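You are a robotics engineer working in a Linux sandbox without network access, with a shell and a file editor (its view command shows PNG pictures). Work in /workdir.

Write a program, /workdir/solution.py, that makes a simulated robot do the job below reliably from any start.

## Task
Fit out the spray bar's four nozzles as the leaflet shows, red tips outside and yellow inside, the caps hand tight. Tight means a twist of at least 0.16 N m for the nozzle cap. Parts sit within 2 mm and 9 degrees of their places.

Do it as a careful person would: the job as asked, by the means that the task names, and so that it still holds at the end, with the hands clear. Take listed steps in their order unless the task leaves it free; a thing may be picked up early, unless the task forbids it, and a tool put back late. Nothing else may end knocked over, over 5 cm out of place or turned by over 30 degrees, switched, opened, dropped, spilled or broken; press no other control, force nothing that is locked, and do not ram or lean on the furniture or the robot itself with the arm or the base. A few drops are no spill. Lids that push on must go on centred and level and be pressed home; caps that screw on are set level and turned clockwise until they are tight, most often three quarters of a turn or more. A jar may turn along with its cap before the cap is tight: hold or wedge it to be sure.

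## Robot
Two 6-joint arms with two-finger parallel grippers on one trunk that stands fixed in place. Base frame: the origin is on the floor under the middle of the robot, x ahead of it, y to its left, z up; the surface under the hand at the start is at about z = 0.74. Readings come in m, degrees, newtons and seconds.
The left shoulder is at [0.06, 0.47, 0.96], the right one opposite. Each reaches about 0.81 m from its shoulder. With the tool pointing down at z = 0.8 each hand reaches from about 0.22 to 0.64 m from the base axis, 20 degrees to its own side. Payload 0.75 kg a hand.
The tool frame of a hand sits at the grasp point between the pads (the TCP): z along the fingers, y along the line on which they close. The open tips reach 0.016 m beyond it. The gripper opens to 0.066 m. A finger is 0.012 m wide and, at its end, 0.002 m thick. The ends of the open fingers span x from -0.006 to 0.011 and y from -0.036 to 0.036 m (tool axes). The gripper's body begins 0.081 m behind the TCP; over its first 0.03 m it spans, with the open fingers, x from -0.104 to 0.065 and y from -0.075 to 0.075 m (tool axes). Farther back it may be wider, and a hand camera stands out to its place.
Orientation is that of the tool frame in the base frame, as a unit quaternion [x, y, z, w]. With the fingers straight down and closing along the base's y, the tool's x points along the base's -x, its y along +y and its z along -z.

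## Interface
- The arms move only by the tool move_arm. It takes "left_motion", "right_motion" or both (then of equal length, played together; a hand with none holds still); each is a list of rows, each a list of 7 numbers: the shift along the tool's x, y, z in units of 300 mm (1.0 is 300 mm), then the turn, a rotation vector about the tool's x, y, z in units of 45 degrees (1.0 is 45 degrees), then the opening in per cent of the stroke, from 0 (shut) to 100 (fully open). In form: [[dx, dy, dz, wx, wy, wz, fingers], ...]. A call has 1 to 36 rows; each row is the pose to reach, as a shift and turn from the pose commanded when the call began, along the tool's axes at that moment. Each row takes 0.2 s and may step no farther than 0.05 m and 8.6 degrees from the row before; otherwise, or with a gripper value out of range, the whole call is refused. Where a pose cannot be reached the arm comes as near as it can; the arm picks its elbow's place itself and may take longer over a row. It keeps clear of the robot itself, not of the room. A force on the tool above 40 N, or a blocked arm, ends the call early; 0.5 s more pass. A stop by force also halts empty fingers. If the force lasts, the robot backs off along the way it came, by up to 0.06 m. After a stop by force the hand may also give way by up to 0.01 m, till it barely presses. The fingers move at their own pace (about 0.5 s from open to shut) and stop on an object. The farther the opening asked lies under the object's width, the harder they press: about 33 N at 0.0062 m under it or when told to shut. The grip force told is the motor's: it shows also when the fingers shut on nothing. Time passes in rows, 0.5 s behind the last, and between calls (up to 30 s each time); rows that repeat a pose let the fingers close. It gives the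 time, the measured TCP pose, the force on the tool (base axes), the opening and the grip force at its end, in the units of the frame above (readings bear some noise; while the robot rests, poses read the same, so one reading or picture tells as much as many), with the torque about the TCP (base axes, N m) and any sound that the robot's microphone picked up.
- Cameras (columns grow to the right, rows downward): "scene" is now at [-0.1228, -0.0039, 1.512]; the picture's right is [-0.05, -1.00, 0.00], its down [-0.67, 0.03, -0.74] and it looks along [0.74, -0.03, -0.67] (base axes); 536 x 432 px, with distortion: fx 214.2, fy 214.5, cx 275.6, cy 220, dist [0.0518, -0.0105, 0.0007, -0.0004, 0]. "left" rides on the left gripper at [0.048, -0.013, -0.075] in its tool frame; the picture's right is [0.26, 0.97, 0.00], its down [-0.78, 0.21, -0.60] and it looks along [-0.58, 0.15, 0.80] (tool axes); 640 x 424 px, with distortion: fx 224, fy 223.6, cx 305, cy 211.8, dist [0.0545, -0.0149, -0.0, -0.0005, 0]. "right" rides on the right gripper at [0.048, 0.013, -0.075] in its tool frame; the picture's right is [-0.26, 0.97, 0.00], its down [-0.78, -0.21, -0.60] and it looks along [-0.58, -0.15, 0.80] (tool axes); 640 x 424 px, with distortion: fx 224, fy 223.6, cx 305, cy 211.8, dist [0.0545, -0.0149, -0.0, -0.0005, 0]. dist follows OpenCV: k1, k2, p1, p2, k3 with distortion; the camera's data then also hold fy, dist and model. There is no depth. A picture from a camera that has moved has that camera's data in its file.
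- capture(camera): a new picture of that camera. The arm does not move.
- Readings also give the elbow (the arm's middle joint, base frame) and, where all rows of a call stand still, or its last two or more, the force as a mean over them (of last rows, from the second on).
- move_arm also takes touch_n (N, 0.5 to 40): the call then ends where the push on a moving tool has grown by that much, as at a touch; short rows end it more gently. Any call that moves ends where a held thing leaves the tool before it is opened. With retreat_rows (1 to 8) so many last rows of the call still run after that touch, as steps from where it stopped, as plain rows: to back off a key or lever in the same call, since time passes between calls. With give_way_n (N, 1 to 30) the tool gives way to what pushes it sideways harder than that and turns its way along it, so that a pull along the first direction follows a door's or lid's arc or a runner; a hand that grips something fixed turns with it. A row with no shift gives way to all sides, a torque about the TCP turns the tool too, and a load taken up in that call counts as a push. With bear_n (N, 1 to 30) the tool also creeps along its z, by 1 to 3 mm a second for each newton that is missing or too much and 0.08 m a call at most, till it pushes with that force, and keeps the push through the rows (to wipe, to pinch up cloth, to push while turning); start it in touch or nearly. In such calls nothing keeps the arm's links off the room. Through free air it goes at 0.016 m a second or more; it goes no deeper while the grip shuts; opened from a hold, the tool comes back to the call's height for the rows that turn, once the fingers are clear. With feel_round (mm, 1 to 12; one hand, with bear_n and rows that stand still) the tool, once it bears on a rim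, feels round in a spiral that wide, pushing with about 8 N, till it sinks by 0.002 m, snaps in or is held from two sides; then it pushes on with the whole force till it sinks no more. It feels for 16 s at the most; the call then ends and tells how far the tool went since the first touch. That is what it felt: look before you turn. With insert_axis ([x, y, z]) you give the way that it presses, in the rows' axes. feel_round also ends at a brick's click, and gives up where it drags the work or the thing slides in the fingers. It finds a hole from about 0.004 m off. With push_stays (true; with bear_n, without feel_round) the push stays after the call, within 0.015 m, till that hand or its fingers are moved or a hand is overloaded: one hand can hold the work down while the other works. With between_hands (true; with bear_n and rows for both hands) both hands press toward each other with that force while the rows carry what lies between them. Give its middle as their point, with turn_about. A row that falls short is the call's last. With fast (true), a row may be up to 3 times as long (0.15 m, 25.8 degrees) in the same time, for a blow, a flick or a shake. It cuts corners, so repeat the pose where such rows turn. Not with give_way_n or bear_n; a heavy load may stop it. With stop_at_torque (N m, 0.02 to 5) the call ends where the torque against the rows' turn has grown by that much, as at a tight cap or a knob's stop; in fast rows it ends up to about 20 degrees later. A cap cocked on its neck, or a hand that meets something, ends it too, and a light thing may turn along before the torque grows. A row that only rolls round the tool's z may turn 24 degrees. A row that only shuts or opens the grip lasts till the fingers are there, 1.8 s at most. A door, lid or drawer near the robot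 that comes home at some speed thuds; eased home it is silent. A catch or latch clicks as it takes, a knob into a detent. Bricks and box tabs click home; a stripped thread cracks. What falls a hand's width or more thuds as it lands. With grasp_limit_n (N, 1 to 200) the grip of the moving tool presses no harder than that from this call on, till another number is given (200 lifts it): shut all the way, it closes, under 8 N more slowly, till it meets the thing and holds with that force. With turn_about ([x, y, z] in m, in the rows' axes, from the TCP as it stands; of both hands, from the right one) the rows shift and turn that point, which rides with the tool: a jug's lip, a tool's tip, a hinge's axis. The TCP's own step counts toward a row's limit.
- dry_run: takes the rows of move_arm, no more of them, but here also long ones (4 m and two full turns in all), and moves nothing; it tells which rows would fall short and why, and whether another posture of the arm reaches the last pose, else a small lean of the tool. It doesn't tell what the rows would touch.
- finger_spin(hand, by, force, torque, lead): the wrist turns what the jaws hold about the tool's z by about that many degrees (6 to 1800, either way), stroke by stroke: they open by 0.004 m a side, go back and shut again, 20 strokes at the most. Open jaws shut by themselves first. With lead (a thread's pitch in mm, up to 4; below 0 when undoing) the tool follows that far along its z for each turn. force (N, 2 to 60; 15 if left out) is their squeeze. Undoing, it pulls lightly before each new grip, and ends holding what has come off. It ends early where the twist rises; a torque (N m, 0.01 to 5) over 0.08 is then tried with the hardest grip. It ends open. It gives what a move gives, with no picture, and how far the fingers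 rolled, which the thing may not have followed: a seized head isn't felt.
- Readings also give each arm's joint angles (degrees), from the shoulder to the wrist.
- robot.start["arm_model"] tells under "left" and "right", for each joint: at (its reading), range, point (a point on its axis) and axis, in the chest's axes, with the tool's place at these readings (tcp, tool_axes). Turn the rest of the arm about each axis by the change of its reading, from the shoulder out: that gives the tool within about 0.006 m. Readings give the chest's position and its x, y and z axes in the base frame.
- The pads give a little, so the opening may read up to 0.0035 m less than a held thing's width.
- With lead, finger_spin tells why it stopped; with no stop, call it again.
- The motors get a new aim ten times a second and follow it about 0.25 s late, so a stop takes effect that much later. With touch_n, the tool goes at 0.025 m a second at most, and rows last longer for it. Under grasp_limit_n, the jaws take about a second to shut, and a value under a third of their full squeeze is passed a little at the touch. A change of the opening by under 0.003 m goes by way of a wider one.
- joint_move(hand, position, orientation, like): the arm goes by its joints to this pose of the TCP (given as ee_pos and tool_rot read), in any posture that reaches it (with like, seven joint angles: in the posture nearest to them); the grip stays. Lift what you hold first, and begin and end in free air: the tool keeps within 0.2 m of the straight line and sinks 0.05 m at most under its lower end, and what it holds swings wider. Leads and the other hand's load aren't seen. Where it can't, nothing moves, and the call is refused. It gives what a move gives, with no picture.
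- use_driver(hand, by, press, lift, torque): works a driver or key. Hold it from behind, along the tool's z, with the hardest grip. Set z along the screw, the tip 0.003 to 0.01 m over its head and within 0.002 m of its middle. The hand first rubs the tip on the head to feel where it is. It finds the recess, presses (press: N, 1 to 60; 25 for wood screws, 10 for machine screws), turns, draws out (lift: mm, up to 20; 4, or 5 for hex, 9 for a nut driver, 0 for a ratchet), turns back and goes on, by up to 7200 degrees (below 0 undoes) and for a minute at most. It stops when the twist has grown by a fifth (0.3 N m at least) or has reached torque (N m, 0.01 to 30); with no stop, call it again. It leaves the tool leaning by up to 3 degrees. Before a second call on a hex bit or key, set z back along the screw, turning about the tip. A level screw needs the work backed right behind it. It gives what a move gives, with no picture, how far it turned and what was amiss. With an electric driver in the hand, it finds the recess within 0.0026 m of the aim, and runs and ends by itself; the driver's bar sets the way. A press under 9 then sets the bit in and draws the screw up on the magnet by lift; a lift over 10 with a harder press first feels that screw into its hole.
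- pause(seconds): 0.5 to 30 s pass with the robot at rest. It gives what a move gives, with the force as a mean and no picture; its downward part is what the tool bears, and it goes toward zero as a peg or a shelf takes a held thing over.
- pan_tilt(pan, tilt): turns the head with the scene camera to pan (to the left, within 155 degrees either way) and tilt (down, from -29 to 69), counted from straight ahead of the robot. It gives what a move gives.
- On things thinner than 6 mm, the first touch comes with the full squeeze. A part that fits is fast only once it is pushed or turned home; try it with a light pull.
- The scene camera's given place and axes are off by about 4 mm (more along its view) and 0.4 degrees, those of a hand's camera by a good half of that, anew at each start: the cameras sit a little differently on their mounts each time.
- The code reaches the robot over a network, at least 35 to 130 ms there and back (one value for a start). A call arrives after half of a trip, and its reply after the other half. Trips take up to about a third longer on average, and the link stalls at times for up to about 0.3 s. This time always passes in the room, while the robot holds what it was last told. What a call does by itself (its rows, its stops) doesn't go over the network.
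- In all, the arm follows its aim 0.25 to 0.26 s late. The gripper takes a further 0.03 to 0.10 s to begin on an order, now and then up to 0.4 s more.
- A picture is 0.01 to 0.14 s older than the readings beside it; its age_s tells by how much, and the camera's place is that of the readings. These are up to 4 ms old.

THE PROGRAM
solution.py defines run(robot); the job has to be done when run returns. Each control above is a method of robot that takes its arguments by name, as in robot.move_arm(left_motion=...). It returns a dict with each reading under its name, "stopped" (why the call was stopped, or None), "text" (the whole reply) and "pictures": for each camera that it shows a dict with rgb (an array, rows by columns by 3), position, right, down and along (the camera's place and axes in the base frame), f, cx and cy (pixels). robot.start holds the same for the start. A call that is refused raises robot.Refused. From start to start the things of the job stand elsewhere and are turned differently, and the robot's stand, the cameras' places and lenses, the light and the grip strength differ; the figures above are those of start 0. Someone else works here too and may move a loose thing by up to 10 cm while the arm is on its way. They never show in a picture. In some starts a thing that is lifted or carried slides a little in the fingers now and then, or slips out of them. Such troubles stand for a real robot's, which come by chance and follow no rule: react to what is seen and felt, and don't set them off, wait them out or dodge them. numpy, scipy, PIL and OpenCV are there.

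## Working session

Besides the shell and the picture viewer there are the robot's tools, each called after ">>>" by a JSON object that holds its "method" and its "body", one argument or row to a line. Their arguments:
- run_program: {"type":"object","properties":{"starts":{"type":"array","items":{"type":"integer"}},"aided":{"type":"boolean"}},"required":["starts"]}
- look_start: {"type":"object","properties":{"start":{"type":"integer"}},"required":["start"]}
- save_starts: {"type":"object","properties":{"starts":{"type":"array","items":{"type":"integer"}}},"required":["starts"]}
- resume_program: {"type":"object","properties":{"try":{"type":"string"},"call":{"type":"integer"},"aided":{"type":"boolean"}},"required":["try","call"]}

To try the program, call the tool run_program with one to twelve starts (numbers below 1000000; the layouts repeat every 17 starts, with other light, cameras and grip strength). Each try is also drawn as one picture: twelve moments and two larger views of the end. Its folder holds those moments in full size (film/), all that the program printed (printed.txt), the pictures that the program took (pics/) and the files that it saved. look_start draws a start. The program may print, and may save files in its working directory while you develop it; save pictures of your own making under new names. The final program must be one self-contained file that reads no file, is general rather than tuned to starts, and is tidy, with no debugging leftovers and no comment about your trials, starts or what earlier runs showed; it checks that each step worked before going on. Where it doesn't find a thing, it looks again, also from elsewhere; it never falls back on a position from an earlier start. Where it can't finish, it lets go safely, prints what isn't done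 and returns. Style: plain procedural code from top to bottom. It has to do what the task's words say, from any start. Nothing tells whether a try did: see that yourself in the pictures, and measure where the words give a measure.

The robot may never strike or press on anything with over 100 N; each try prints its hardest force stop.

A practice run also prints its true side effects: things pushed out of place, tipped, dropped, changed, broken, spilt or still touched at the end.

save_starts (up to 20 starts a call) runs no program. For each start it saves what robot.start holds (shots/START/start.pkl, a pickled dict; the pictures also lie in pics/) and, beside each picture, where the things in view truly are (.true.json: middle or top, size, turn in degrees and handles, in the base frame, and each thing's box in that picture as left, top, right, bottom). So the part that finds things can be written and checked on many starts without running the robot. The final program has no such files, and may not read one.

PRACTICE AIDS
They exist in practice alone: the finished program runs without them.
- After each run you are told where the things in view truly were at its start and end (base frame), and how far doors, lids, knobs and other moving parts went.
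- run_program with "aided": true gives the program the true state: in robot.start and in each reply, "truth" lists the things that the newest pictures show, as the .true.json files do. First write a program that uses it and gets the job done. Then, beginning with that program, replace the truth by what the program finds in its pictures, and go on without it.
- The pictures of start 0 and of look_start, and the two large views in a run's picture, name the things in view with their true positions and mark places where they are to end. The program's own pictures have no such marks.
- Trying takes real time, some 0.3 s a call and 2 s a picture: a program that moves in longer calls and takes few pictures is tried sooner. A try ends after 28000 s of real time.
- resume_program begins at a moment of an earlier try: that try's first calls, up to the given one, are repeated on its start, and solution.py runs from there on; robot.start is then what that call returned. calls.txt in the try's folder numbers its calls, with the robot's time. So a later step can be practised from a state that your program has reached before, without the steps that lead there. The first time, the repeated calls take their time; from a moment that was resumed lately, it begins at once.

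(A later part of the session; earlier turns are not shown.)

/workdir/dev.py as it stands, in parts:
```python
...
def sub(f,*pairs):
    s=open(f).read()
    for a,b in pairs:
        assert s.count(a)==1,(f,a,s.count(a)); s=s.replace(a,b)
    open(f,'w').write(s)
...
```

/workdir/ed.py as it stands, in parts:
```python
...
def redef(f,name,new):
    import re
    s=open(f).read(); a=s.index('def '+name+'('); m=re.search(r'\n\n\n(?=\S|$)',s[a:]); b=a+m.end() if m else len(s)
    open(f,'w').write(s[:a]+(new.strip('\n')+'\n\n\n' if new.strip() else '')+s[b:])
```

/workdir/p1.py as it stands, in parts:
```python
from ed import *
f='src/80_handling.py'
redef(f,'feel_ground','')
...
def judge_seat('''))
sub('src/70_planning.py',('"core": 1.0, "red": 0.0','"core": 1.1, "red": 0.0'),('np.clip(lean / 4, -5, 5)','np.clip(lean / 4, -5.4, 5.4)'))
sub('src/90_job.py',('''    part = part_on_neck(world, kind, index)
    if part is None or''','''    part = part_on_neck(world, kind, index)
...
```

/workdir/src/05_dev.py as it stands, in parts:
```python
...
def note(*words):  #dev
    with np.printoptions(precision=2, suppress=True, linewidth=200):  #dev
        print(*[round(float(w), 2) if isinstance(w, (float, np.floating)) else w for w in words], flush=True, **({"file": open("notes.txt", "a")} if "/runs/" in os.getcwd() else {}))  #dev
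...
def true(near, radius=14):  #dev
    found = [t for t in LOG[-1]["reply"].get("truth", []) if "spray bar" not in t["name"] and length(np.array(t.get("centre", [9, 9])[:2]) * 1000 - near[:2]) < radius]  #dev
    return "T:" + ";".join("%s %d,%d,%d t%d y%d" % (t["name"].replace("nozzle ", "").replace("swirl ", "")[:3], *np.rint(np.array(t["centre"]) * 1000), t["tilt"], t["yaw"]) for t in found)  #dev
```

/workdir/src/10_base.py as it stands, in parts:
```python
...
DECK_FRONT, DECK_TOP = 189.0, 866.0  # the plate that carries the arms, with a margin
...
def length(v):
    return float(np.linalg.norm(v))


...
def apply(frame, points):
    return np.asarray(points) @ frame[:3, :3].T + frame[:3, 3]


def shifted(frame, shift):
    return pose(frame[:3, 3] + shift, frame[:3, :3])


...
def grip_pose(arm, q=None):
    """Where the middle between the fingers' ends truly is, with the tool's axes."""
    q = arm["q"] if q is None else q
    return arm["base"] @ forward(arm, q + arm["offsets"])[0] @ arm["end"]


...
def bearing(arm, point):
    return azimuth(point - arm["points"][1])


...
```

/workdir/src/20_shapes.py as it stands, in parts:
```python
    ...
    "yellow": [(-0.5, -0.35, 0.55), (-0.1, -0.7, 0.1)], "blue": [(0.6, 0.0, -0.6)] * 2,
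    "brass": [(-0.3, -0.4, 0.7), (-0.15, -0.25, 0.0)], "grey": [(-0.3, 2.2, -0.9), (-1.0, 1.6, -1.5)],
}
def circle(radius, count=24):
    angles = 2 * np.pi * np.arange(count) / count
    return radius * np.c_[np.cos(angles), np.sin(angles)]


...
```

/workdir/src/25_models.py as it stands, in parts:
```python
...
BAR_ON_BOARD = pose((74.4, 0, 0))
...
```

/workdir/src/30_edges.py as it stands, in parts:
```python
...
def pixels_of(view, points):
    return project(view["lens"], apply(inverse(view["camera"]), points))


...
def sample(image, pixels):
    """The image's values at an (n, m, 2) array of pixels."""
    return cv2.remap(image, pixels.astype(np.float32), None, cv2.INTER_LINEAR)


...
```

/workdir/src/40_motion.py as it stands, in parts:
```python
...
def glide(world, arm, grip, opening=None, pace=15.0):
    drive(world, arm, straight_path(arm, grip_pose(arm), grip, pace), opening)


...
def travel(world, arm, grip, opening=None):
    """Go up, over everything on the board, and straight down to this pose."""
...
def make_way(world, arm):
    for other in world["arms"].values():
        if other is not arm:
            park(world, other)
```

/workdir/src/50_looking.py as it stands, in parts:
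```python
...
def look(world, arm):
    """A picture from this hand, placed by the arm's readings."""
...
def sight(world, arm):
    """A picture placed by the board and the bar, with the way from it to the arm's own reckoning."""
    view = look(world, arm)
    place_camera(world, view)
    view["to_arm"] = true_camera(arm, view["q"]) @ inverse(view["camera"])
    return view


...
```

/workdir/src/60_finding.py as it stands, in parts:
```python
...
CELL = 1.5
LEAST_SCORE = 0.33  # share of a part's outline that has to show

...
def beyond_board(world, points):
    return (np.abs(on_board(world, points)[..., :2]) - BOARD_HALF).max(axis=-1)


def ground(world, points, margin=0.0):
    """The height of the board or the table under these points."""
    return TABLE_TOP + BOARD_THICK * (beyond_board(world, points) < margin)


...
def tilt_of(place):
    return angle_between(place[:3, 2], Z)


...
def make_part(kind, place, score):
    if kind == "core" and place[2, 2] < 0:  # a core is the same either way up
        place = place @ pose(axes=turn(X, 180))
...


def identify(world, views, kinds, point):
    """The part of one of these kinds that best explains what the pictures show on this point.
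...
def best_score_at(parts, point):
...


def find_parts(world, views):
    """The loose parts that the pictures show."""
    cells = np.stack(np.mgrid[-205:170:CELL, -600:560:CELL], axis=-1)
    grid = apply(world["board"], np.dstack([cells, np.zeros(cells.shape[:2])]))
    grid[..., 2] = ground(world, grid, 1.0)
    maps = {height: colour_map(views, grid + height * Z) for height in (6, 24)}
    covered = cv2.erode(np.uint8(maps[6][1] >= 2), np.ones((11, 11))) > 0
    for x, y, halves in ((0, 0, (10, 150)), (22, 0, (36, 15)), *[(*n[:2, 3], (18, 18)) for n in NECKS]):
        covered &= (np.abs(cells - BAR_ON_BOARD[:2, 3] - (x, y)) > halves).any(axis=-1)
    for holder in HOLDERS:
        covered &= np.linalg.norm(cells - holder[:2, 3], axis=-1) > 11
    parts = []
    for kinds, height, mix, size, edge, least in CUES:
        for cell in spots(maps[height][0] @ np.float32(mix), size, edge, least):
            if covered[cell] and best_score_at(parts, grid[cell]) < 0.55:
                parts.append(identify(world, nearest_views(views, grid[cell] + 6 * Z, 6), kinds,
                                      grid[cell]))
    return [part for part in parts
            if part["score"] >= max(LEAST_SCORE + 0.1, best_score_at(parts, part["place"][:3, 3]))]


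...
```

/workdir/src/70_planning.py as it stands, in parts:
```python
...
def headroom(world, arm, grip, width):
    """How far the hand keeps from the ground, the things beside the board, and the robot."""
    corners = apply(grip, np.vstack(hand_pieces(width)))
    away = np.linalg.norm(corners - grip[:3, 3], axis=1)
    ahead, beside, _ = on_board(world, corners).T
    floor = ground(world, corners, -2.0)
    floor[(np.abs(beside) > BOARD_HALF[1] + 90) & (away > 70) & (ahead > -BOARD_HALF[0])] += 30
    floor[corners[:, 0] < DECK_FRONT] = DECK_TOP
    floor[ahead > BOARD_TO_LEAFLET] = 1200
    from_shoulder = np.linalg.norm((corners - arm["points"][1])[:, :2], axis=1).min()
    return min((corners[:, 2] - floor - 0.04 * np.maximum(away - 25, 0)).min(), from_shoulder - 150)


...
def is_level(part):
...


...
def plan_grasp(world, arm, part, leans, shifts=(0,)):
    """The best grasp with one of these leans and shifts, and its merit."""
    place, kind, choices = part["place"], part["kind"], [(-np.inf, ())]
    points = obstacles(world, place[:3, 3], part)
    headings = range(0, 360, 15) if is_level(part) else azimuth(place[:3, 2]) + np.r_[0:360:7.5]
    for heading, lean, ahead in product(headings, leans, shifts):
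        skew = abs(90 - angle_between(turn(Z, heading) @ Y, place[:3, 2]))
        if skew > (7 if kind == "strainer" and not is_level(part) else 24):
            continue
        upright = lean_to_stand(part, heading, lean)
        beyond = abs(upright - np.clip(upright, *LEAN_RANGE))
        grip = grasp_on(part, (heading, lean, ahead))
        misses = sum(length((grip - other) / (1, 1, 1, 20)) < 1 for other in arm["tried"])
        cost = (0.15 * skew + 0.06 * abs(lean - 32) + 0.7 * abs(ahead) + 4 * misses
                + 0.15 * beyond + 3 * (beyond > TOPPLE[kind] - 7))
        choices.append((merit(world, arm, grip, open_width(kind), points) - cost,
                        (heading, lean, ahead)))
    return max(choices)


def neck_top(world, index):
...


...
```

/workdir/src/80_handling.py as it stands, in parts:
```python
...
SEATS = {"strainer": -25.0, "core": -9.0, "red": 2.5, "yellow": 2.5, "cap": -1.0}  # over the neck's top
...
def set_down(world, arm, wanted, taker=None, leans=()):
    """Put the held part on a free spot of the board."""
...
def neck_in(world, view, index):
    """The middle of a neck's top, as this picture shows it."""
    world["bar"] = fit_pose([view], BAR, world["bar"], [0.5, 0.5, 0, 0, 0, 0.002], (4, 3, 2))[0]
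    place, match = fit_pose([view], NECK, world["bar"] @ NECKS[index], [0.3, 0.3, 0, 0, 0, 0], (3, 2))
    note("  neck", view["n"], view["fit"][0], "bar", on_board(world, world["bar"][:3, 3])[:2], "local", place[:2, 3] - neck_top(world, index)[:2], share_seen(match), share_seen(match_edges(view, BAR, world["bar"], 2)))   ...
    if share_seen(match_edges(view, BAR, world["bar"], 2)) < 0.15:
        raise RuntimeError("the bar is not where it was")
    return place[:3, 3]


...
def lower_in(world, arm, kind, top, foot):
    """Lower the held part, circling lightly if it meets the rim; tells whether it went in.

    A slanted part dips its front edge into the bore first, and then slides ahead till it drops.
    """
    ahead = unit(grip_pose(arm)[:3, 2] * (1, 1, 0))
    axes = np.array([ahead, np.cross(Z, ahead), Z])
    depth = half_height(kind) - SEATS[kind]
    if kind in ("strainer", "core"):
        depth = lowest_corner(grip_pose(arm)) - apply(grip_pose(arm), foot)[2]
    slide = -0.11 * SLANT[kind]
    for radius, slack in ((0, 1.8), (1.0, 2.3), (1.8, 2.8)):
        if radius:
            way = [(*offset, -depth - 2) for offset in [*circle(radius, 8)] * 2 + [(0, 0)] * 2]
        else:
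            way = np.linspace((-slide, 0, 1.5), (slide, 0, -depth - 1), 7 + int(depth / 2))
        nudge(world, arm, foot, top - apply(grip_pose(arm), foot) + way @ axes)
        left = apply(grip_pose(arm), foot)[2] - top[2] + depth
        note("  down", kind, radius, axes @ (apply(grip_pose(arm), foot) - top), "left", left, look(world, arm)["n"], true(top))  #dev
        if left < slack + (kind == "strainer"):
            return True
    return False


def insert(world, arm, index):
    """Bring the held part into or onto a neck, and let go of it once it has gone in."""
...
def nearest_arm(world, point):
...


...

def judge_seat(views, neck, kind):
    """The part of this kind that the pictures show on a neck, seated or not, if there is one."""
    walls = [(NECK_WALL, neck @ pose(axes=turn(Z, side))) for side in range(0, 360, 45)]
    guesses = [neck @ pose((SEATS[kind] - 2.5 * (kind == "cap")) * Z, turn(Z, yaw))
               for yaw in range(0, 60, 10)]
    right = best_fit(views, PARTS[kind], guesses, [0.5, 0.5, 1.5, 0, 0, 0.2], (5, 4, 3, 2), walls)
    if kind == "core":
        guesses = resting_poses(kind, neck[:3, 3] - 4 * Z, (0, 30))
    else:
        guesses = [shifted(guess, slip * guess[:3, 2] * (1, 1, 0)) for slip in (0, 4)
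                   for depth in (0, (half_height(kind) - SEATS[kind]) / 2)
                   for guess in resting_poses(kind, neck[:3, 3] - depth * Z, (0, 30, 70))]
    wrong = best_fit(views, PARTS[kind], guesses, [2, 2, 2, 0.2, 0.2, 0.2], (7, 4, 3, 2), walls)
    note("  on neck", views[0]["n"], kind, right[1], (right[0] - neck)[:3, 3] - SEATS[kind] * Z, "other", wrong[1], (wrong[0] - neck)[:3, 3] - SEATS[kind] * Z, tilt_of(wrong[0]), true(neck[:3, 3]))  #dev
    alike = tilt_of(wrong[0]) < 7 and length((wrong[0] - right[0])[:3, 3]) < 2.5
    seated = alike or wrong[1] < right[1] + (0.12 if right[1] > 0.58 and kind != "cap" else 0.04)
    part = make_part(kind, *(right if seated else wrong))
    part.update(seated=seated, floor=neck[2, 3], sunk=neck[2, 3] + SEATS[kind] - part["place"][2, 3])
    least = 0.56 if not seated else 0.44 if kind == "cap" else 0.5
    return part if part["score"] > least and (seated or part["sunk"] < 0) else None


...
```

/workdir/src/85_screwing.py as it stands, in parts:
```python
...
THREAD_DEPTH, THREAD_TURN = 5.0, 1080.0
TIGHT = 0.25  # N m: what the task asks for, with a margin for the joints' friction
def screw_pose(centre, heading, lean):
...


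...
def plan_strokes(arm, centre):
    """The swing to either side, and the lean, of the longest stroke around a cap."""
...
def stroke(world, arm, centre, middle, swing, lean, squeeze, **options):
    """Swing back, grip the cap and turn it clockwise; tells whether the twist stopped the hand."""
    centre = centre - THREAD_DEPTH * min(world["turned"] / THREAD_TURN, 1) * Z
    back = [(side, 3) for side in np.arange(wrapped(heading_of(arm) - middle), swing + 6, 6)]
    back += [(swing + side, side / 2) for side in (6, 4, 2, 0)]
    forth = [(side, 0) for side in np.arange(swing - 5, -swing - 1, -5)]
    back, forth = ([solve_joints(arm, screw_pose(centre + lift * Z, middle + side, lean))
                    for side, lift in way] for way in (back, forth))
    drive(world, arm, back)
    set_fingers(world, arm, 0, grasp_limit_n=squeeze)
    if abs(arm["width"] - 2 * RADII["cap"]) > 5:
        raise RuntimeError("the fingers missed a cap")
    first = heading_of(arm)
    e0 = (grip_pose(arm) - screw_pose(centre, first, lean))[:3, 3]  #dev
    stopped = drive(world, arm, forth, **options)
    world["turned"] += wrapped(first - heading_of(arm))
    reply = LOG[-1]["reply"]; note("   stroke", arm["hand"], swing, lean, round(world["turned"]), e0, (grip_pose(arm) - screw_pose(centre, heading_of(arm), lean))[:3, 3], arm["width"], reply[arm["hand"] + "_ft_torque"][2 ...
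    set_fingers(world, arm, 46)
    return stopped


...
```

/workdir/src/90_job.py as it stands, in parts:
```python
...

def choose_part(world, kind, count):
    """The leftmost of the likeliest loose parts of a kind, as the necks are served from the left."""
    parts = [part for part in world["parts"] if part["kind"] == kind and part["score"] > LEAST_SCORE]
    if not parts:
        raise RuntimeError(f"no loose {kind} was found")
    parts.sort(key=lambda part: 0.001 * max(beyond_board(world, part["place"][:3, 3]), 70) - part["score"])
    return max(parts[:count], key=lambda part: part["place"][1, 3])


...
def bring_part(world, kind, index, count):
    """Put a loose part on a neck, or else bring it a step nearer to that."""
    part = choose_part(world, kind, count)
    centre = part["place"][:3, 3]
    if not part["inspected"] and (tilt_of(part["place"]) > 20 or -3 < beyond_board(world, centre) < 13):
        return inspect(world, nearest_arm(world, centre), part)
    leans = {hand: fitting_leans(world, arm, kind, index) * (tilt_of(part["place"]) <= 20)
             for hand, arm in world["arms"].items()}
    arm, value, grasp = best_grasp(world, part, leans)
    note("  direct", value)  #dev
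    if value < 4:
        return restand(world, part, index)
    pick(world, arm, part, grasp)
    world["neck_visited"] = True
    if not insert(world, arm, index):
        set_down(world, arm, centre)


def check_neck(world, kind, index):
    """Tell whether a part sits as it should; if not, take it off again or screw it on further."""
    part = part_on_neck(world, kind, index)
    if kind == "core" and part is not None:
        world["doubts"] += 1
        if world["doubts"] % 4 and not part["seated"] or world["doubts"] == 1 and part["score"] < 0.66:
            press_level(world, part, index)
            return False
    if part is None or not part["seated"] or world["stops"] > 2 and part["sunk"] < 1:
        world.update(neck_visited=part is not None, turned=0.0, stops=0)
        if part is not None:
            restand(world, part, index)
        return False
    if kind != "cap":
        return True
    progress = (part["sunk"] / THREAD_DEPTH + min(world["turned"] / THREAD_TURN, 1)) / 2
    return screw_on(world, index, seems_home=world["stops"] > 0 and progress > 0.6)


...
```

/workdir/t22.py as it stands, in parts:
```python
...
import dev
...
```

```bash
cd /workdir
python3 - <<'E'
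from ed import *
sub('src/20_shapes.py',('(-0.15, -0.25, 0.0)','(-0.17, -0.25, 0.0)'))
f='src/85_screwing.py'
redef(f,'screw_on','''
def reach_for_cap(world, index):
    """Bring the open hand that can swing farthest around a cap; gives the arm and its strokes."""
    top = neck_top(world, index)
    arm = max(world["arms"].values(),
              key=lambda arm: (plan_strokes(arm, top), arm is nearest_arm(world, top)))
    (swing, lean), middle = plan_strokes(arm, top), bearing(arm, top) + 180
    make_way(world, arm)
    travel(world, arm, screw_pose(top + 21 * Z, middle + swing + 6, lean), 50)
    view = sight(world, arm)
    centre = apply(view["to_arm"], neck_in(world, view, index)) + SEATS["cap"] * Z
    glide(world, arm, screw_pose(centre + 3 * Z, middle + swing + 6, lean), 46, pace=5)
    return arm, (centre, middle, swing, lean)


def screw_on(world, index):
    """Turn a cap, stroke by stroke, till the twist stops the hand; gives the angle.

    The leaning hand swings around the cap's axis, and follows the cap down its thread.
    """
    arm, strokes = reach_for_cap(world, index)
    before, squeeze = world["turned"], 200 if world["stops"] else 25
    while world["turned"] < before + 1.3 * THREAD_TURN:
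        if stroke(world, arm, *strokes, squeeze, stop_at_torque=TIGHT):
            world["stops"] += 1
            break
    note("   stopped", look(world, arm)["n"], true(strokes[0]))  #dev
    glide(world, arm, shifted(grip_pose(arm), 22 * Z), pace=5)
    return world["turned"] - before


def finish_cap(world, index):
    """Give a tight cap a last, even twist, in which the pads slip: a sudden stop may jolt it back."""
    arm, strokes = reach_for_cap(world, index)
    stroke(world, arm, *strokes, 24)
    note("   finished", look(world, arm)["n"], true(strokes[0]))  #dev
    glide(world, arm, shifted(grip_pose(arm), 22 * Z), pace=5)
''')
sub(f,('''        raise RuntimeError("the fingers missed a cap")''','''        world["neck_visited"] = world["turned"] > 0
        raise RuntimeError("the fingers found no cap on a neck")'''))
sub('src/90_job.py',
('''        world.update(neck_visited=part is not None, turned=0.0, stops=0)
''','''        world["neck_visited"] = part is not None
'''),
('''    if not insert(world, arm, index):
        set_down(world, arm, centre)
''','''    if insert(world, arm, index):
        world.update(turned=0.0, stops=0)
    else:
        set_down(world, arm, centre)
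'''),
('''    return screw_on(world, index, seems_home=world["stops"] > 0 and progress > 0.6)
''','''    seems_home = world["stops"] > 0 and progress > 0.85 - 0.1 * world["stops"]
    is_tight = screw_on(world, index) < 130 and seems_home
    if is_tight:
        finish_cap(world, index)
    return is_tight
'''),
('''    if not part["inspected"] and (tilt_of(part["place"]) > 20 or -3 < beyond_board(world, centre) < 13):
''','''    at_edge = -3 < beyond_board(world, centre) < 13
    if not part["inspected"] and (tilt_of(part["place"]) > 20 or at_edge or part["score"] < SURE_SCORE):
'''))
redef('src/90_job.py','choose_part','''
def likelihood(world, part):
    """A part's score, less if it is far from the board or if the hands have sought it in vain."""
    centre = part["place"][:3, 3]
    tries = sum(length(grip[:3, 3] - centre) < 20
                for arm in world["arms"].values() for grip in arm["tried"])
    return part["score"] - 0.001 * max(beyond_board(world, centre) - 70, 0) - 0.04 * min(tries, 3)


def choose_part(world, kind, count):
    """The leftmost of the likeliest loose parts of a kind, as the necks are served from the left."""
    parts = [part for part in world["parts"] if part["kind"] == kind and part["score"] > LEAST_SCORE]
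    if not parts:
        raise RuntimeError(f"no loose {kind} was found")
    parts.sort(key=lambda part: -likelihood(world, part))
    sure = [part for part in parts[:count] if part["score"] > SURE_SCORE]
    return max(sure or parts[:1], key=lambda part: part["place"][1, 3])
''')
sub('src/60_finding.py',
("LEAST_SCORE = 0.33  # share of a part's outline that has to show","LEAST_SCORE, SURE_SCORE = 0.3, 0.55  # a score is the share of a part's outline that shows"),
("best_score_at(parts, grid[cell]) < 0.55","best_score_at(parts, grid[cell]) < SURE_SCORE"),
("LEAST_SCORE + 0.1,","LEAST_SCORE + 0.07,"))
sub('src/70_planning.py',
('''    floor[corners[:, 0] < DECK_FRONT] = DECK_TOP
''','''    floor[(np.abs(ahead - BAR_ON_BOARD[0, 3]) < 26) & (np.abs(beside) < 161)] += 9.5
    floor[corners[:, 0] < DECK_FRONT] = DECK_TOP
'''),
("the ground, the things beside the board, and the robot","the ground, the bar's frame, things beside the board and the robot"),
('''        cost = (0.15 * skew + 0.06 * abs(lean - 32) + 0.7 * abs(ahead) + 4 * misses
                + 0.15 * beyond''','''        cost = (0.15 * skew + 0.06 * abs(lean - 32) + (0.7 + 0.9 * is_level(part)) * abs(ahead)
                + 4 * misses + 0.15 * beyond'''))
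sub('src/80_handling.py',
('2)) < 0.15:','2)) < 0.08:'),
('''        if left < slack + (kind == "strainer"):
''','''        if left > depth + 3:
            raise RuntimeError("something is in the way on a neck")
        if left < slack + (kind == "strainer"):
'''),
('''def judge_seat(''','''def shows_brass(view, neck):
    """Whether the inside of a neck has a core's colour, and not a strainer's."""
    points = np.c_[np.vstack([circle(2, 6), circle(4.5, 12)]), np.full(18, -5)]
    colours = np.log(15.0 + sample(view["smooth"], pixels_of(view, apply(neck, points))[None]))
    return np.median(colours @ (0.5, 0.5, -1)) > 0.4


def judge_seat('''),
('''    part = make_part(kind, *(right if seated else wrong))
''','''    if kind == "core":
        seated &= (right[0] - neck)[2, 3] < SEATS[kind] + 2.8
        seated &= any(shows_brass(view, neck) for view in views)
    part = make_part(kind, *(right if seated else wrong))
'''),
('''    least = 0.56 if not seated else 0.44 if kind == "cap" else 0.5
''','''    least = 0.56 if not seated else 0.35 if kind in ("core", "cap") else 0.5
'''))
E
python3 t22.py core; cat > t43.py <<'E'
from dev import *
from multiprocessing import Pool
D=[d for f in sorted(glob.glob('ds/p_*')) for d in pickle.load(open(f,'rb')) if d['tilt']%177>=4 and d['kind'] in sys.argv[1:]]
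def ev(d):
    w={'board':d['board']}; p=d['c'].copy(); p[2]=ground(w,p,1.)
    P=[identify(w,d['views'][:6],[k],p) for k in ([d['kind']]+['yellow']*(d['kind']=='core'))]
    return '%s %s t%d: '%(d['key'][9:],d['kind'],d['tilt'])+' '.join('%.2f t%d'%(q['score'],tilt_of(q['place'])) for q in P)
print(' | '.join(Pool(2).map(ev,D)))
E
python3 t43.py core cap strainer
```

```text
('core', (800, 0), False) 1 [ 0.39 -0.06  0.19 10.15 23.41] 
('core', (800, 0), True) 142 [ 0.61 -0.65 -0.24  4.79  0.57] [ 0.79  2.18  0.09 12.19 35.86]
('core', (802, 30), False) 1 [ 0.53  1.94  0.12  9.   38.03] 
('core', (802, 30), True) 2 [ 0.58  1.68  0.05  8.26 40.38] [ 0.6   2.54  0.1   8.59 40.49]
('core', (802, 60), False) 1 [0.6  2.88 0.03 8.05 7.56] 
('core', (802, 60), True) 2 [ 0.6   0.21  0.08  7.57 15.34] [ 0.61  0.71  0.11  7.97 15.92]
('core', (804, 30), False) 2 [ 0.57  2.62  0.11  8.55 35.54] [ 0.6   3.01  0.14  8.7  36.91]
('core', (804, 60), False) 1 [ 0.55 -0.25  0.15  7.6   9.79] 
('core', (804, 60), True) 1 [0.59 0.54 0.04 9.48 4.35] 
('core', (804, 90), True) 1 [0.6  1.39 0.   5.97 8.3 ] 
('core', (806, 30), False) 1 [ 0.63  4.19  0.18  8.98 37.67] 
('core', (808, 30), False) 14 [ 0.41 -0.94 -0.    7.45  5.73] [ 0.7   5.28  0.43 10.72 45.11]
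('core', (808, 60), False) 1 [ 0.65  3.26  0.09  7.95 51.37] 
('core', (810, 0), None) 3 [ 0.11 -0.9   0.05 10.64 21.78] [ 0.41  1.14  0.3  11.23 40.65]
('core', None, None) 15 [ 0.32 -3.53 -0.23  7.69  3.6 ] [ 0.49  1.34  0.13 15.75 48.  ]
51 core t90: 0.76 t83 0.37 t0 | 52 cap t37: 0.67 t38 | 56 core t40: 0.75 t36 0.51 t135 | 56 cap t90: 0.56 t90 | 57 core t37: 0.73 t37 0.49 t0 | 57 cap t90: 0.61 t91 | 66 core t90: 0.78 t85 0.35 t0 | 66 cap t36: 0.73 t36 | 55 strainer t83: 0.52 t79 | 55 cap t90: 0.53 t89 | 61 strainer t83: 0.67 t85 | 61 strainer t83: 0.60 t80 | 61 cap t41: 0.71 t42 | 67 core t37: 0.73 t37 0.47 t133 | 68 core t90: 0.68 t88 0.32 t0 | 69 cap t37: 0.62 t38 | 72 strainer t83: 0.54 t79 | 72 cap t90: 0.59 t89 | 73 core t40: 0.76 t38 0.48 t134 | 73 cap t90: 0.57 t89 | 76 cap t90: 0.64 t90 | 78 strainer t83: 0.59 t80 | 78 cap t41: 0.74 t41 | 78 strainer t83: 0.65 t84 | 83 core t90: 0.78 t86 0.36 t0 | 83 cap t36: 0.73 t36 | 84 core t37: 0.75 t38 0.50 t133
```

```bash
cd /workdir && ls && wc -l src/*.py && cat build.sh
```

```text
build.sh
dev.py
ds
ed.py
geo1.py
geo2.py
geo3.py
geo_fit.pkl
geo_views.pkl
kin.py
list.py
mont.py
no.sh
nt.sh
old
p1.py
pics
recal.py
runs
shots
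solution.py
src
start0
t1.py
t10.py
t11.py
t12.py
t13.py
t14.py
t15.py
t16.py
t17.py
t18.py
t19.py
t2.py
t20.py
t21.py
t22.py
t23.py
t24.py
t25.py
t26.py
t27.py
t28.py
t29.py
t3.py
t30.py
t31.py
t32.py
t33.py
t34.py
t35.py
t36.py
t37.py
t38.py
t39.py
t4.py
t40.py
t41.py
t42.py
t43.py
t5.py
t6.py
t7.py
t8.py
t9.py
tips.py
v
x
   19 src/05_dev.py
  188 src/10_base.py
  100 src/20_shapes.py
   72 src/25_models.py
  147 src/30_edges.py
  175 src/40_motion.py
  164 src/50_looking.py
  186 src/60_finding.py
  167 src/70_planning.py
  252 src/80_handling.py
   85 src/85_screwing.py
  157 src/90_job.py
 1712 total
#!/bin/bash
# build.sh [experiment.py | final]
cd /workdir
if [ "$1" = final ]; then cat src/*.py | grep -v '#dev$' > solution.py; else cat src/*.py $1 > solution.py; fi
python3 -m py_compile solution.py && rm -rf __pycache__
```

```bash
cd /workdir && cat src/05_dev.py src/10_base.py src/20_shapes.py src/25_models.py
```

```text
import os, pickle, time  #dev
LOG = []  #dev
def note(*words):  #dev
    with np.printoptions(precision=2, suppress=True, linewidth=200):  #dev
        print(*[round(float(w), 2) if isinstance(w, (float, np.floating)) else w for w in words], flush=True, **({"file": open("notes.txt", "a")} if "/runs/" in os.getcwd() else {}))  #dev
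def trace(world, arm, kind, reply, view=None, **more):  #dev
    world["calls"] = world.get("calls", 0) + 1  #dev
    world["time"] = reply.get("time", world.get("time"))  #dev
    entry = dict(kind=kind, call=world["calls"], hand=arm["hand"], reply={k: v for k, v in reply.items() if k != "pictures"}, **{k: np.copy(arm[k]) for k in ("q", "aim", "way", "width")}, **more)  #dev
    if view is not None:  #dev
        world["shots"] = view["n"] = entry["n"] = world.get("shots", 0) + 1  #dev
        entry["view"] = {k: v for k, v in view.items() if k not in ("smooth", "free")}  #dev
    LOG.append(entry)  #dev
    with open("log.pkl", "ab") as f: pickle.dump(entry, f)  #dev
def keep(world, name):  #dev
    pickle.dump({k: v for k, v in world.items() if k != "robot"}, open(name + ".pkl", "wb"))  #dev
def true(near, radius=14):  #dev
    found = [t for t in LOG[-1]["reply"].get("truth", []) if "spray bar" not in t["name"] and length(np.array(t.get("centre", [9, 9])[:2]) * 1000 - near[:2]) < radius]  #dev
    return "T:" + ";".join("%s %d,%d,%d t%d y%d" % (t["name"].replace("nozzle ", "").replace("swirl ", "")[:3], *np.rint(np.array(t["centre"]) * 1000), t["tilt"], t["yaw"]) for t in found)  #dev
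"""Fit out the spray bar: strainers, swirl cores, tips, then caps screwed hand tight.

Lengths are in mm, joint angles in radians, and poses are 4 x 4 matrices in the base frame.
"""
from itertools import product

import cv2
import numpy as np
from scipy.linalg import block_diag
from scipy.spatial import ConvexHull
from scipy.spatial.transform import Rotation

HANDS = ("left", "right")
SIDE = {"left": 1.0, "right": -1.0}
JOINTS = [0, 1, 3, 4, 5, 6]  # the third of the seven readings is no joint
X, Y, Z = np.eye(3)
STROKE = 66.0
FINGERTIP = np.array([3.4, 0.0, 16.0])  # middle of the fingers' ends, in the tool frame
UPPER_ARM, FOREARM, WRIST_TO_TOOL, ELBOW_SET = 305.8, 300.0, 200.0, 0.1958
TABLE_TOP = 740.0
DECK_FRONT, DECK_TOP = 189.0, 866.0  # the plate that carries the arms, with a margin


# ---------------------------------------------------------------- geometry

def unit(v):
    return v / np.maximum(np.linalg.norm(v, axis=-1, keepdims=True), 1e-12)


def length(v):
    return float(np.linalg.norm(v))


def angle_between(a, b):
    return float(np.degrees(np.arccos(np.clip(unit(a) @ unit(b), -1, 1))))


def azimuth(v):
    return float(np.degrees(np.arctan2(v[1], v[0])))


def wrapped(degrees):
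    return (degrees + 180) % 360 - 180


def rotation(vector):
    return cv2.Rodrigues(np.asarray(vector, float))[0]


def rotation_vector(matrix):
    return Rotation.from_matrix(matrix).as_rotvec()


def turn(axis, degrees):
    return rotation(np.radians(degrees) * axis)


def pose(position=(0, 0, 0), axes=None):
    result = np.eye(4)
    result[:3, 3] = position
    if axes is not None:
        result[:3, :3] = axes
    return result


def inverse(frame):
    return pose(-frame[:3, 3] @ frame[:3, :3], frame[:3, :3].T)


def apply(frame, points):
    return np.asarray(points) @ frame[:3, :3].T + frame[:3, 3]


def shifted(frame, shift):
    return pose(frame[:3, 3] + shift, frame[:3, :3])


def squared_up(matrix):
    u, _, vt = np.linalg.svd(matrix)
    return u @ vt


# ---------------------------------------------------------------- kinematics

def forward(arm, q):
    """The tool's pose at these joint angles, and its Jacobian."""
    frame, points, axes = np.eye(4), [], []
    for axis, point, change in zip(arm["axes"], arm["points"], q - arm["at"]):
        points.append(apply(frame, point))
        axes.append(frame[:3, :3] @ axis)
        step = rotation(axis * change)
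        frame = frame @ pose(point - step @ point, step)
    frame = frame @ arm["tool"]
    axes = np.array(axes)
    return frame, np.vstack([np.cross(axes, frame[:3, 3] - np.array(points)).T, axes.T])


def refine_joints(arm, tool, q):
    """The joint angles close to q that give this tool pose."""
    scale = np.array([1, 1, 1, 200, 200, 200])
    for _ in range(12):
        frame, jacobian = forward(arm, q)
        error = scale * np.r_[tool[:3, 3] - frame[:3, 3],
                              rotation_vector(tool[:3, :3] @ frame[:3, :3].T)]
        if length(error) < 0.01:
            break
        jacobian = jacobian * scale[:, None]
        q = q + np.linalg.solve(jacobian.T @ jacobian + 40 * np.eye(6), jacobian.T @ error)
    return q


def camera_pose(picture):
    axes = np.c_[picture["right"], picture["down"], picture["along"]]
    return pose(1000 * np.array(picture["position"]), squared_up(axes))


def tool_pose(reply, hand):
    return pose(1000 * np.array(reply[hand + "_ee_pos"]),
                Rotation.from_quat(reply[hand + "_tool_rot"]).as_matrix())


def make_arm(start, hand):
    """An arm's geometry, the corrections to it that pictures will tell, and its state."""
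    model = start["arm_model"][hand]
    chest = pose(1000 * np.array(start["chest position"]), np.array(start["chest axes"]).T)
    tool = chest @ pose(1000 * np.array(model["tcp"]), squared_up(np.array(model["tool_axes"]).T))
    at = np.radians(model["at"])[JOINTS]
    arm = {
        "hand": hand, "at": at, "tool": tool,
        "limits": np.radians(model["range"])[JOINTS],
        "points": apply(chest, 1000 * np.array(model["point"])[JOINTS]),
        "axes": unit(np.array(model["axis"])[JOINTS] @ chest[:3, :3].T),
        "camera": inverse(tool @ pose(FINGERTIP)) @ camera_pose(start["pictures"][hand]),
        "base": np.eye(4), "offsets": np.zeros(6), "end": pose(FINGERTIP),
        "q": at.copy(), "aim": tool_pose(start, hand), "way": np.zeros(6), "sag": 0.0,
        "width": 1000 * start[hand + "_grip_width"], "opening": STROKE, "load": None,
        "aim_known": False, "tried": [],
    }
    arm["signs"] = np.sign(forward(arm, np.zeros(6))[1][3:].sum(axis=0))
    return arm


def grip_pose(arm, q=None):
    """Where the middle between the fingers' ends truly is, with the tool's axes."""
    q = arm["q"] if q is None else q
    return arm["base"] @ forward(arm, q + arm["offsets"])[0] @ arm["end"]


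def true_camera(arm, q):
    return grip_pose(arm, q) @ arm["camera"]


def hand_axes(heading, lean):
    """Fingers down and closing level, the camera toward the heading, the tips leaning that way."""
    return turn(Z, heading) @ turn(Y, -lean) @ np.diag([1.0, -1.0, -1.0])


def bearing(arm, point):
    return azimuth(point - arm["points"][1])


def solve_joints(arm, grip):
    """The joint readings that put the fingers' ends at this pose, or None if out of reach."""
    tool = inverse(arm["base"]) @ grip @ inverse(arm["end"])
    wrist = apply(tool, -WRIST_TO_TOOL * Z) - arm["points"][1]
    cosine = (wrist @ wrist - UPPER_ARM ** 2 - FOREARM ** 2) / (2 * UPPER_ARM * FOREARM)
    if abs(cosine) > 0.99:
        return None
    bend, waist = np.arccos(cosine), np.arctan2(wrist[1], wrist[0])
    shoulder = (np.arctan2(length(wrist[:2]), wrist[2]) - ELBOW_SET
                - np.arctan2(FOREARM * np.sin(bend), UPPER_ARM + FOREARM * cosine))
    rest = (rotation(waist * Z) @ rotation((shoulder + bend + ELBOW_SET) * Y)).T @ tool[:3, :3]
    q = np.array([waist, shoulder, bend + ELBOW_SET, np.arctan2(rest[1, 2], rest[0, 2]),
                  np.arccos(np.clip(rest[2, 2], -1, 1)), np.arctan2(rest[2, 1], -rest[2, 0])])
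    return refine_joints(arm, tool, q * arm["signs"]) - arm["offsets"]


def ease(arm, q):
    """Degrees by which a posture keeps from joint limits, a straight elbow and a straight wrist."""
    if q is None:
        return -1.0
    corners = apply(forward(arm, q)[0], np.vstack(HAND_BODY) + FINGERTIP)
    if ((corners[:, 0] < DECK_FRONT) & (corners[:, 2] < DECK_TOP)).any():
        return -1.0
    return float(np.degrees(min((q - arm["limits"][:, 0]).min(), (arm["limits"][:, 1] - q).min(),
                                0.5 * (q[2] - 0.5), q[4] - 0.2, 2.6 - q[2])))


# ---------------------------------------------------------------- shapes
# A shape is a set of convex solids with sample points along their edges. An edge's tone gives the
# ways in which the (logarithmic) colour may change across it, from the inside to the outside.

TONES = {
    "dark": [(0.33, 0.33, 0.33)] * 2, "bright": [(-0.33, -0.33, -0.33)] * 2,
    "green": [(1.0, -1.0, 0.0)] * 2, "red": [(-0.6, 0.6, 0.0), (-0.4, 0.0, 0.0)],
    "yellow": [(-0.5, -0.35, 0.55), (-0.1, -0.7, 0.1)], "blue": [(0.6, 0.0, -0.6)] * 2,
    "brass": [(-0.3, -0.4, 0.7), (-0.17, -0.25, 0.0)], "grey": [(-0.3, 2.2, -0.9), (-1.0, 1.6, -1.5)],
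}


def circle(radius, count=24):
    angles = 2 * np.pi * np.arange(count) / count
    return radius * np.c_[np.cos(angles), np.sin(angles)]


def prism(corners, low, high, tone, place=np.eye(4), spacing=2.0):
    """A convex polygon (corners anticlockwise) drawn out along z."""
    corners = np.c_[corners, np.zeros(len(corners))]
    following = np.roll(corners, -1, axis=0)
    normals = unit(np.cross(following - corners, Z))
    rows = []
    for a, b, normal, before in zip(corners, following, normals, np.roll(normals, 1, axis=0)):
        for start, end, other in ((a + low * Z, b + low * Z, -Z), (a + high * Z, b + high * Z, Z),
                                  (a + low * Z, a + high * Z, before)):
            count = max(1, round(length(end - start) / spacing))
            rows += [(start + (end - start) * (k + 0.5) / count, unit(end - start),
                      unit(normal + other), normal, other) for k in range(count)]
    rows = np.array(rows) @ place[:3, :3].T
    rows[:, 0] += place[:3, 3]
    faces = np.vstack([normals, -Z, Z]) @ place[:3, :3].T
    levels = np.r_[(normals * corners).sum(axis=1), -low, high] + faces @ place[:3, 3]
    return {"rows": rows, "tone": tone, "faces": faces, "levels": levels}


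def cylinder(radius, low, high, tone, place=np.eye(4)):
    return prism(circle(1.006 * radius), low, high, tone, place)


def box(x0, x1, y0, y1, low, high, tone, spacing=3.0):
    return prism([(x0, y0), (x1, y0), (x1, y1), (x0, y1)], low, high, tone, spacing=spacing)


def ring(radius, height, tone, place=np.eye(4), count=24):
    """A circle that shows on a face, such as the mouth of a hole."""
    out = np.c_[circle(1.0, count), np.zeros(count)]
    up = np.tile(Z, (count, 1))
    rows = np.stack([radius * out + height * Z, np.cross(up, out), out, up, -up], axis=1)
    rows = rows @ place[:3, :3].T
    rows[:, 0] += place[:3, 3]
    return {"rows": rows, "tone": tone}


def line(start, end, outward, tone):
    count = round(length(np.subtract(end, start)))
    rows = [(point, unit(np.subtract(end, start)), outward, Z, -Z)
            for point in np.linspace(start, end, count + 1)[1:-1]]
    return {"rows": np.array(rows, float), "tone": tone}


def shape(*pieces):
    drawn = [piece for piece in pieces if piece["tone"]]
    counts = [len(piece["rows"]) for piece in drawn]
    return {
        "rows": np.concatenate([piece["rows"] for piece in drawn]),
        "tone": np.repeat([piece["tone"] for piece in drawn], counts),
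        "colour": np.repeat([TONES[piece["tone"]] for piece in drawn], counts, axis=0),
        "painted": np.repeat(["faces" not in piece for piece in drawn], counts),
        "solids": [piece for piece in pieces if "faces" in piece],
    }


def entry_along(solid, eye, rays):
    """How far along each ray it enters the solid (infinite where it misses)."""
    room = solid["levels"] - solid["faces"] @ eye
    speed = rays @ solid["faces"].T
    reach = room / np.where(np.abs(speed) < 1e-9, 1e-9, speed)
    enters = np.where(speed < -1e-9, reach, 0).max(axis=1)
    leaves = np.where(speed < -1e-9, np.inf, reach).min(axis=1)
    return np.where(enters < leaves, enters, np.inf)


def outline(model, eye):
    """The edge samples that stand out from this viewpoint, and their outward directions."""
    points, tangents, outward, first, second = model["rows"].transpose(1, 0, 2)
    rays = points - eye
    chosen = np.flatnonzero((first * rays).sum(axis=1) * (second * rays).sum(axis=1) < 0)
    rays, painted = rays[chosen], model["painted"][chosen]
    across = unit(np.cross(tangents[chosen], rays))
    across *= np.sign((across * outward[chosen]).sum(axis=1))[:, None]
    near = 1 - 0.5 / np.linalg.norm(rays, axis=1)
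    seen = ~painted | (np.abs((first[chosen] * unit(rays)).sum(axis=1)) > 0.3)
    for solid in model["solids"]:
        alike = ~painted & (model["tone"][chosen] == solid["tone"])
        entry = entry_along(solid, eye, rays + 0.7 * alike[:, None] * across)
        seen &= np.where(alike, np.isinf(entry), entry > near)
    return chosen[seen], across[seen]


# ---------------------------------------------------------------- the things, as measured
# The board's frame has its origin in the middle of its top, and the bar's on the board under its
# tee. A part's frame is in its middle, with z the way that is up when it is fitted.

BOARD_HALF, BOARD_THICK = np.array([150.0, 320.0]), 14.0
BAR_ON_BOARD = pose((74.4, 0, 0))
NECKS = [pose((0, y, 55)) for y in (135, 45, -45, -135)]
BORE = 8.0
HOLDERS = [pose((-15.3, 75 + 58 * k, 0)) for k in range(4)]

BOARD = shape(
    *[box(-150, 150, -320, 320, low, low + 4.9, None, 2.0) for low in (-5, -BOARD_THICK)],
    box(-150, 150, -320, 320, -0.1, 0, "green", 10.0),
    box(48.5, 60.5, -161.5, 161.5, 0, 9.3, "dark"),
    *[box(48.5, 101.5, low, low + 11.5, 0, 9.3, "dark") for low in (-161.5, 150)],
    *[box(90, 101.5, low, low + 20, 0, 9.3, "dark") for low in (-150, 130)],
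    *[ring(3, 10, "bright", pose((x, y, 0))) for x in (54.5, 95.5) for y in (-155.5, 155.5)],
    *[ring(5.5, 10.5, "dark", holder) for holder in HOLDERS],
    *[cylinder(8.2, 0, 10.5, None, holder) for holder in HOLDERS],
    *[box(59.5, 89.5, neck[1, 3] - 15, neck[1, 3] + 15, 0, 63, None) for neck in NECKS],
    box(67, 83, -135, 135, 10, 26, None), box(65, 120, -10, 10, 8, 28, None))

NECK = shape(box(-14, 14, -14, 14, -46, -25, "dark", 1.5), cylinder(10.5, -16, 0, "dark"),
             cylinder(12, -25, -17, None), ring(BORE, 0, "dark"))
NECK_WALL = box(BORE, 10.5, -4.4, 4.4, -30, 0, None)  # an eighth of it

BAR = shape(
    *[box(-14, 14, neck[1, 3] - 14, neck[1, 3] + 14, 9, 30, "dark") for neck in NECKS],
    *[cylinder(10.5, -16, 0, "dark", neck) for neck in NECKS],
    *[cylinder(12, -25, -17, None, neck) for neck in NECKS],
    box(-10.3, 10.3, -10.3, 10.3, 8.7, 28.3, "brass"), box(5, 45, -10, 10, 8, 28, None),
    cylinder(8, -135, 135, None, pose((0, 0, 18), turn(X, 90))))

PARTS = {
    "strainer": shape(cylinder(7.5, 10, 12, "bright"), ring(3.3, 12, "dark"),
                      cylinder(4.7, -9.5, 10, "grey"), cylinder(5.1, -12, -9.5, "bright"),
                      cylinder(5.1, -1.3, 0.3, "bright")),
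    "core": shape(prism(circle(7.5, 6), -4, 4, "brass")),
    **{colour: shape(cylinder(7.5, -7.5, -2.5, colour), cylinder(5.7, -2.5, 4.7, colour),
                     cylinder(4.2, 4.7, 7.5, colour), ring(0.75, 7.5, "dark", count=8))
       for colour in ("red", "yellow", "blue")},
    "cap": shape(cylinder(15, -9, 9, "grey"), ring(5.8, 9, "dark"),
                 ring(11.3, 9, "dark", pose(axes=turn(X, 180)))),
}
RADII = {kind: 15.0 if kind == "cap" else 7.5 for kind in PARTS}

# Corners of a finger: y counts outward from its pad, and z back from its end.
FINGER_END = np.array([(5.24, 0, 0), (-5.24, 0, 0)])
FINGER_HULL = np.array([(4.6, 0, 0), (-4.6, 0, 0), (-36, 9.4, -71), (15, 8, -75), (5.5, 36, -37),
                        (20, 50, -60), (-36, 70, -75), (20, 70, -75)])

# Corners of the convex pieces of a hand, from the middle between the fingers' ends.
FINGER = np.array([(5.3, 0, 0), (-5.3, 0, 0), (5.3, 2.5, 0), (-5.3, 2, 0), (9.2, 14.4, -25),
                   (-36, 0, -80), (-36, 30, -80), (18, 0, -80), (18, 40, -80)])
HAND_BODY = [np.array([(x, y, z) for x in xs for y in (-half, half) for z in (front, -135)], float)
             for xs, half, front in (((-40, 25), 76, -92), ((20, 63), 36, -90), ((-108, -30), 26, -116))]


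def on_finger(points, width, side):
    return (np.asarray(points) + Y * width / 2) * (1, side, 1)


def finger_edges(width):
    lines = []
    for side in (-1, 1):
        front, back, inner, outer = on_finger([*FINGER_END, (-15.85, 2.89, -30), (9.2, 14.4, -25)],
                                              width, side)
        lines += [line(front, back, Z, "dark"), line(back, inner, -side * Y, "dark"),
                  line(front, outer, Z, "dark")]
    return shape(*lines)
```

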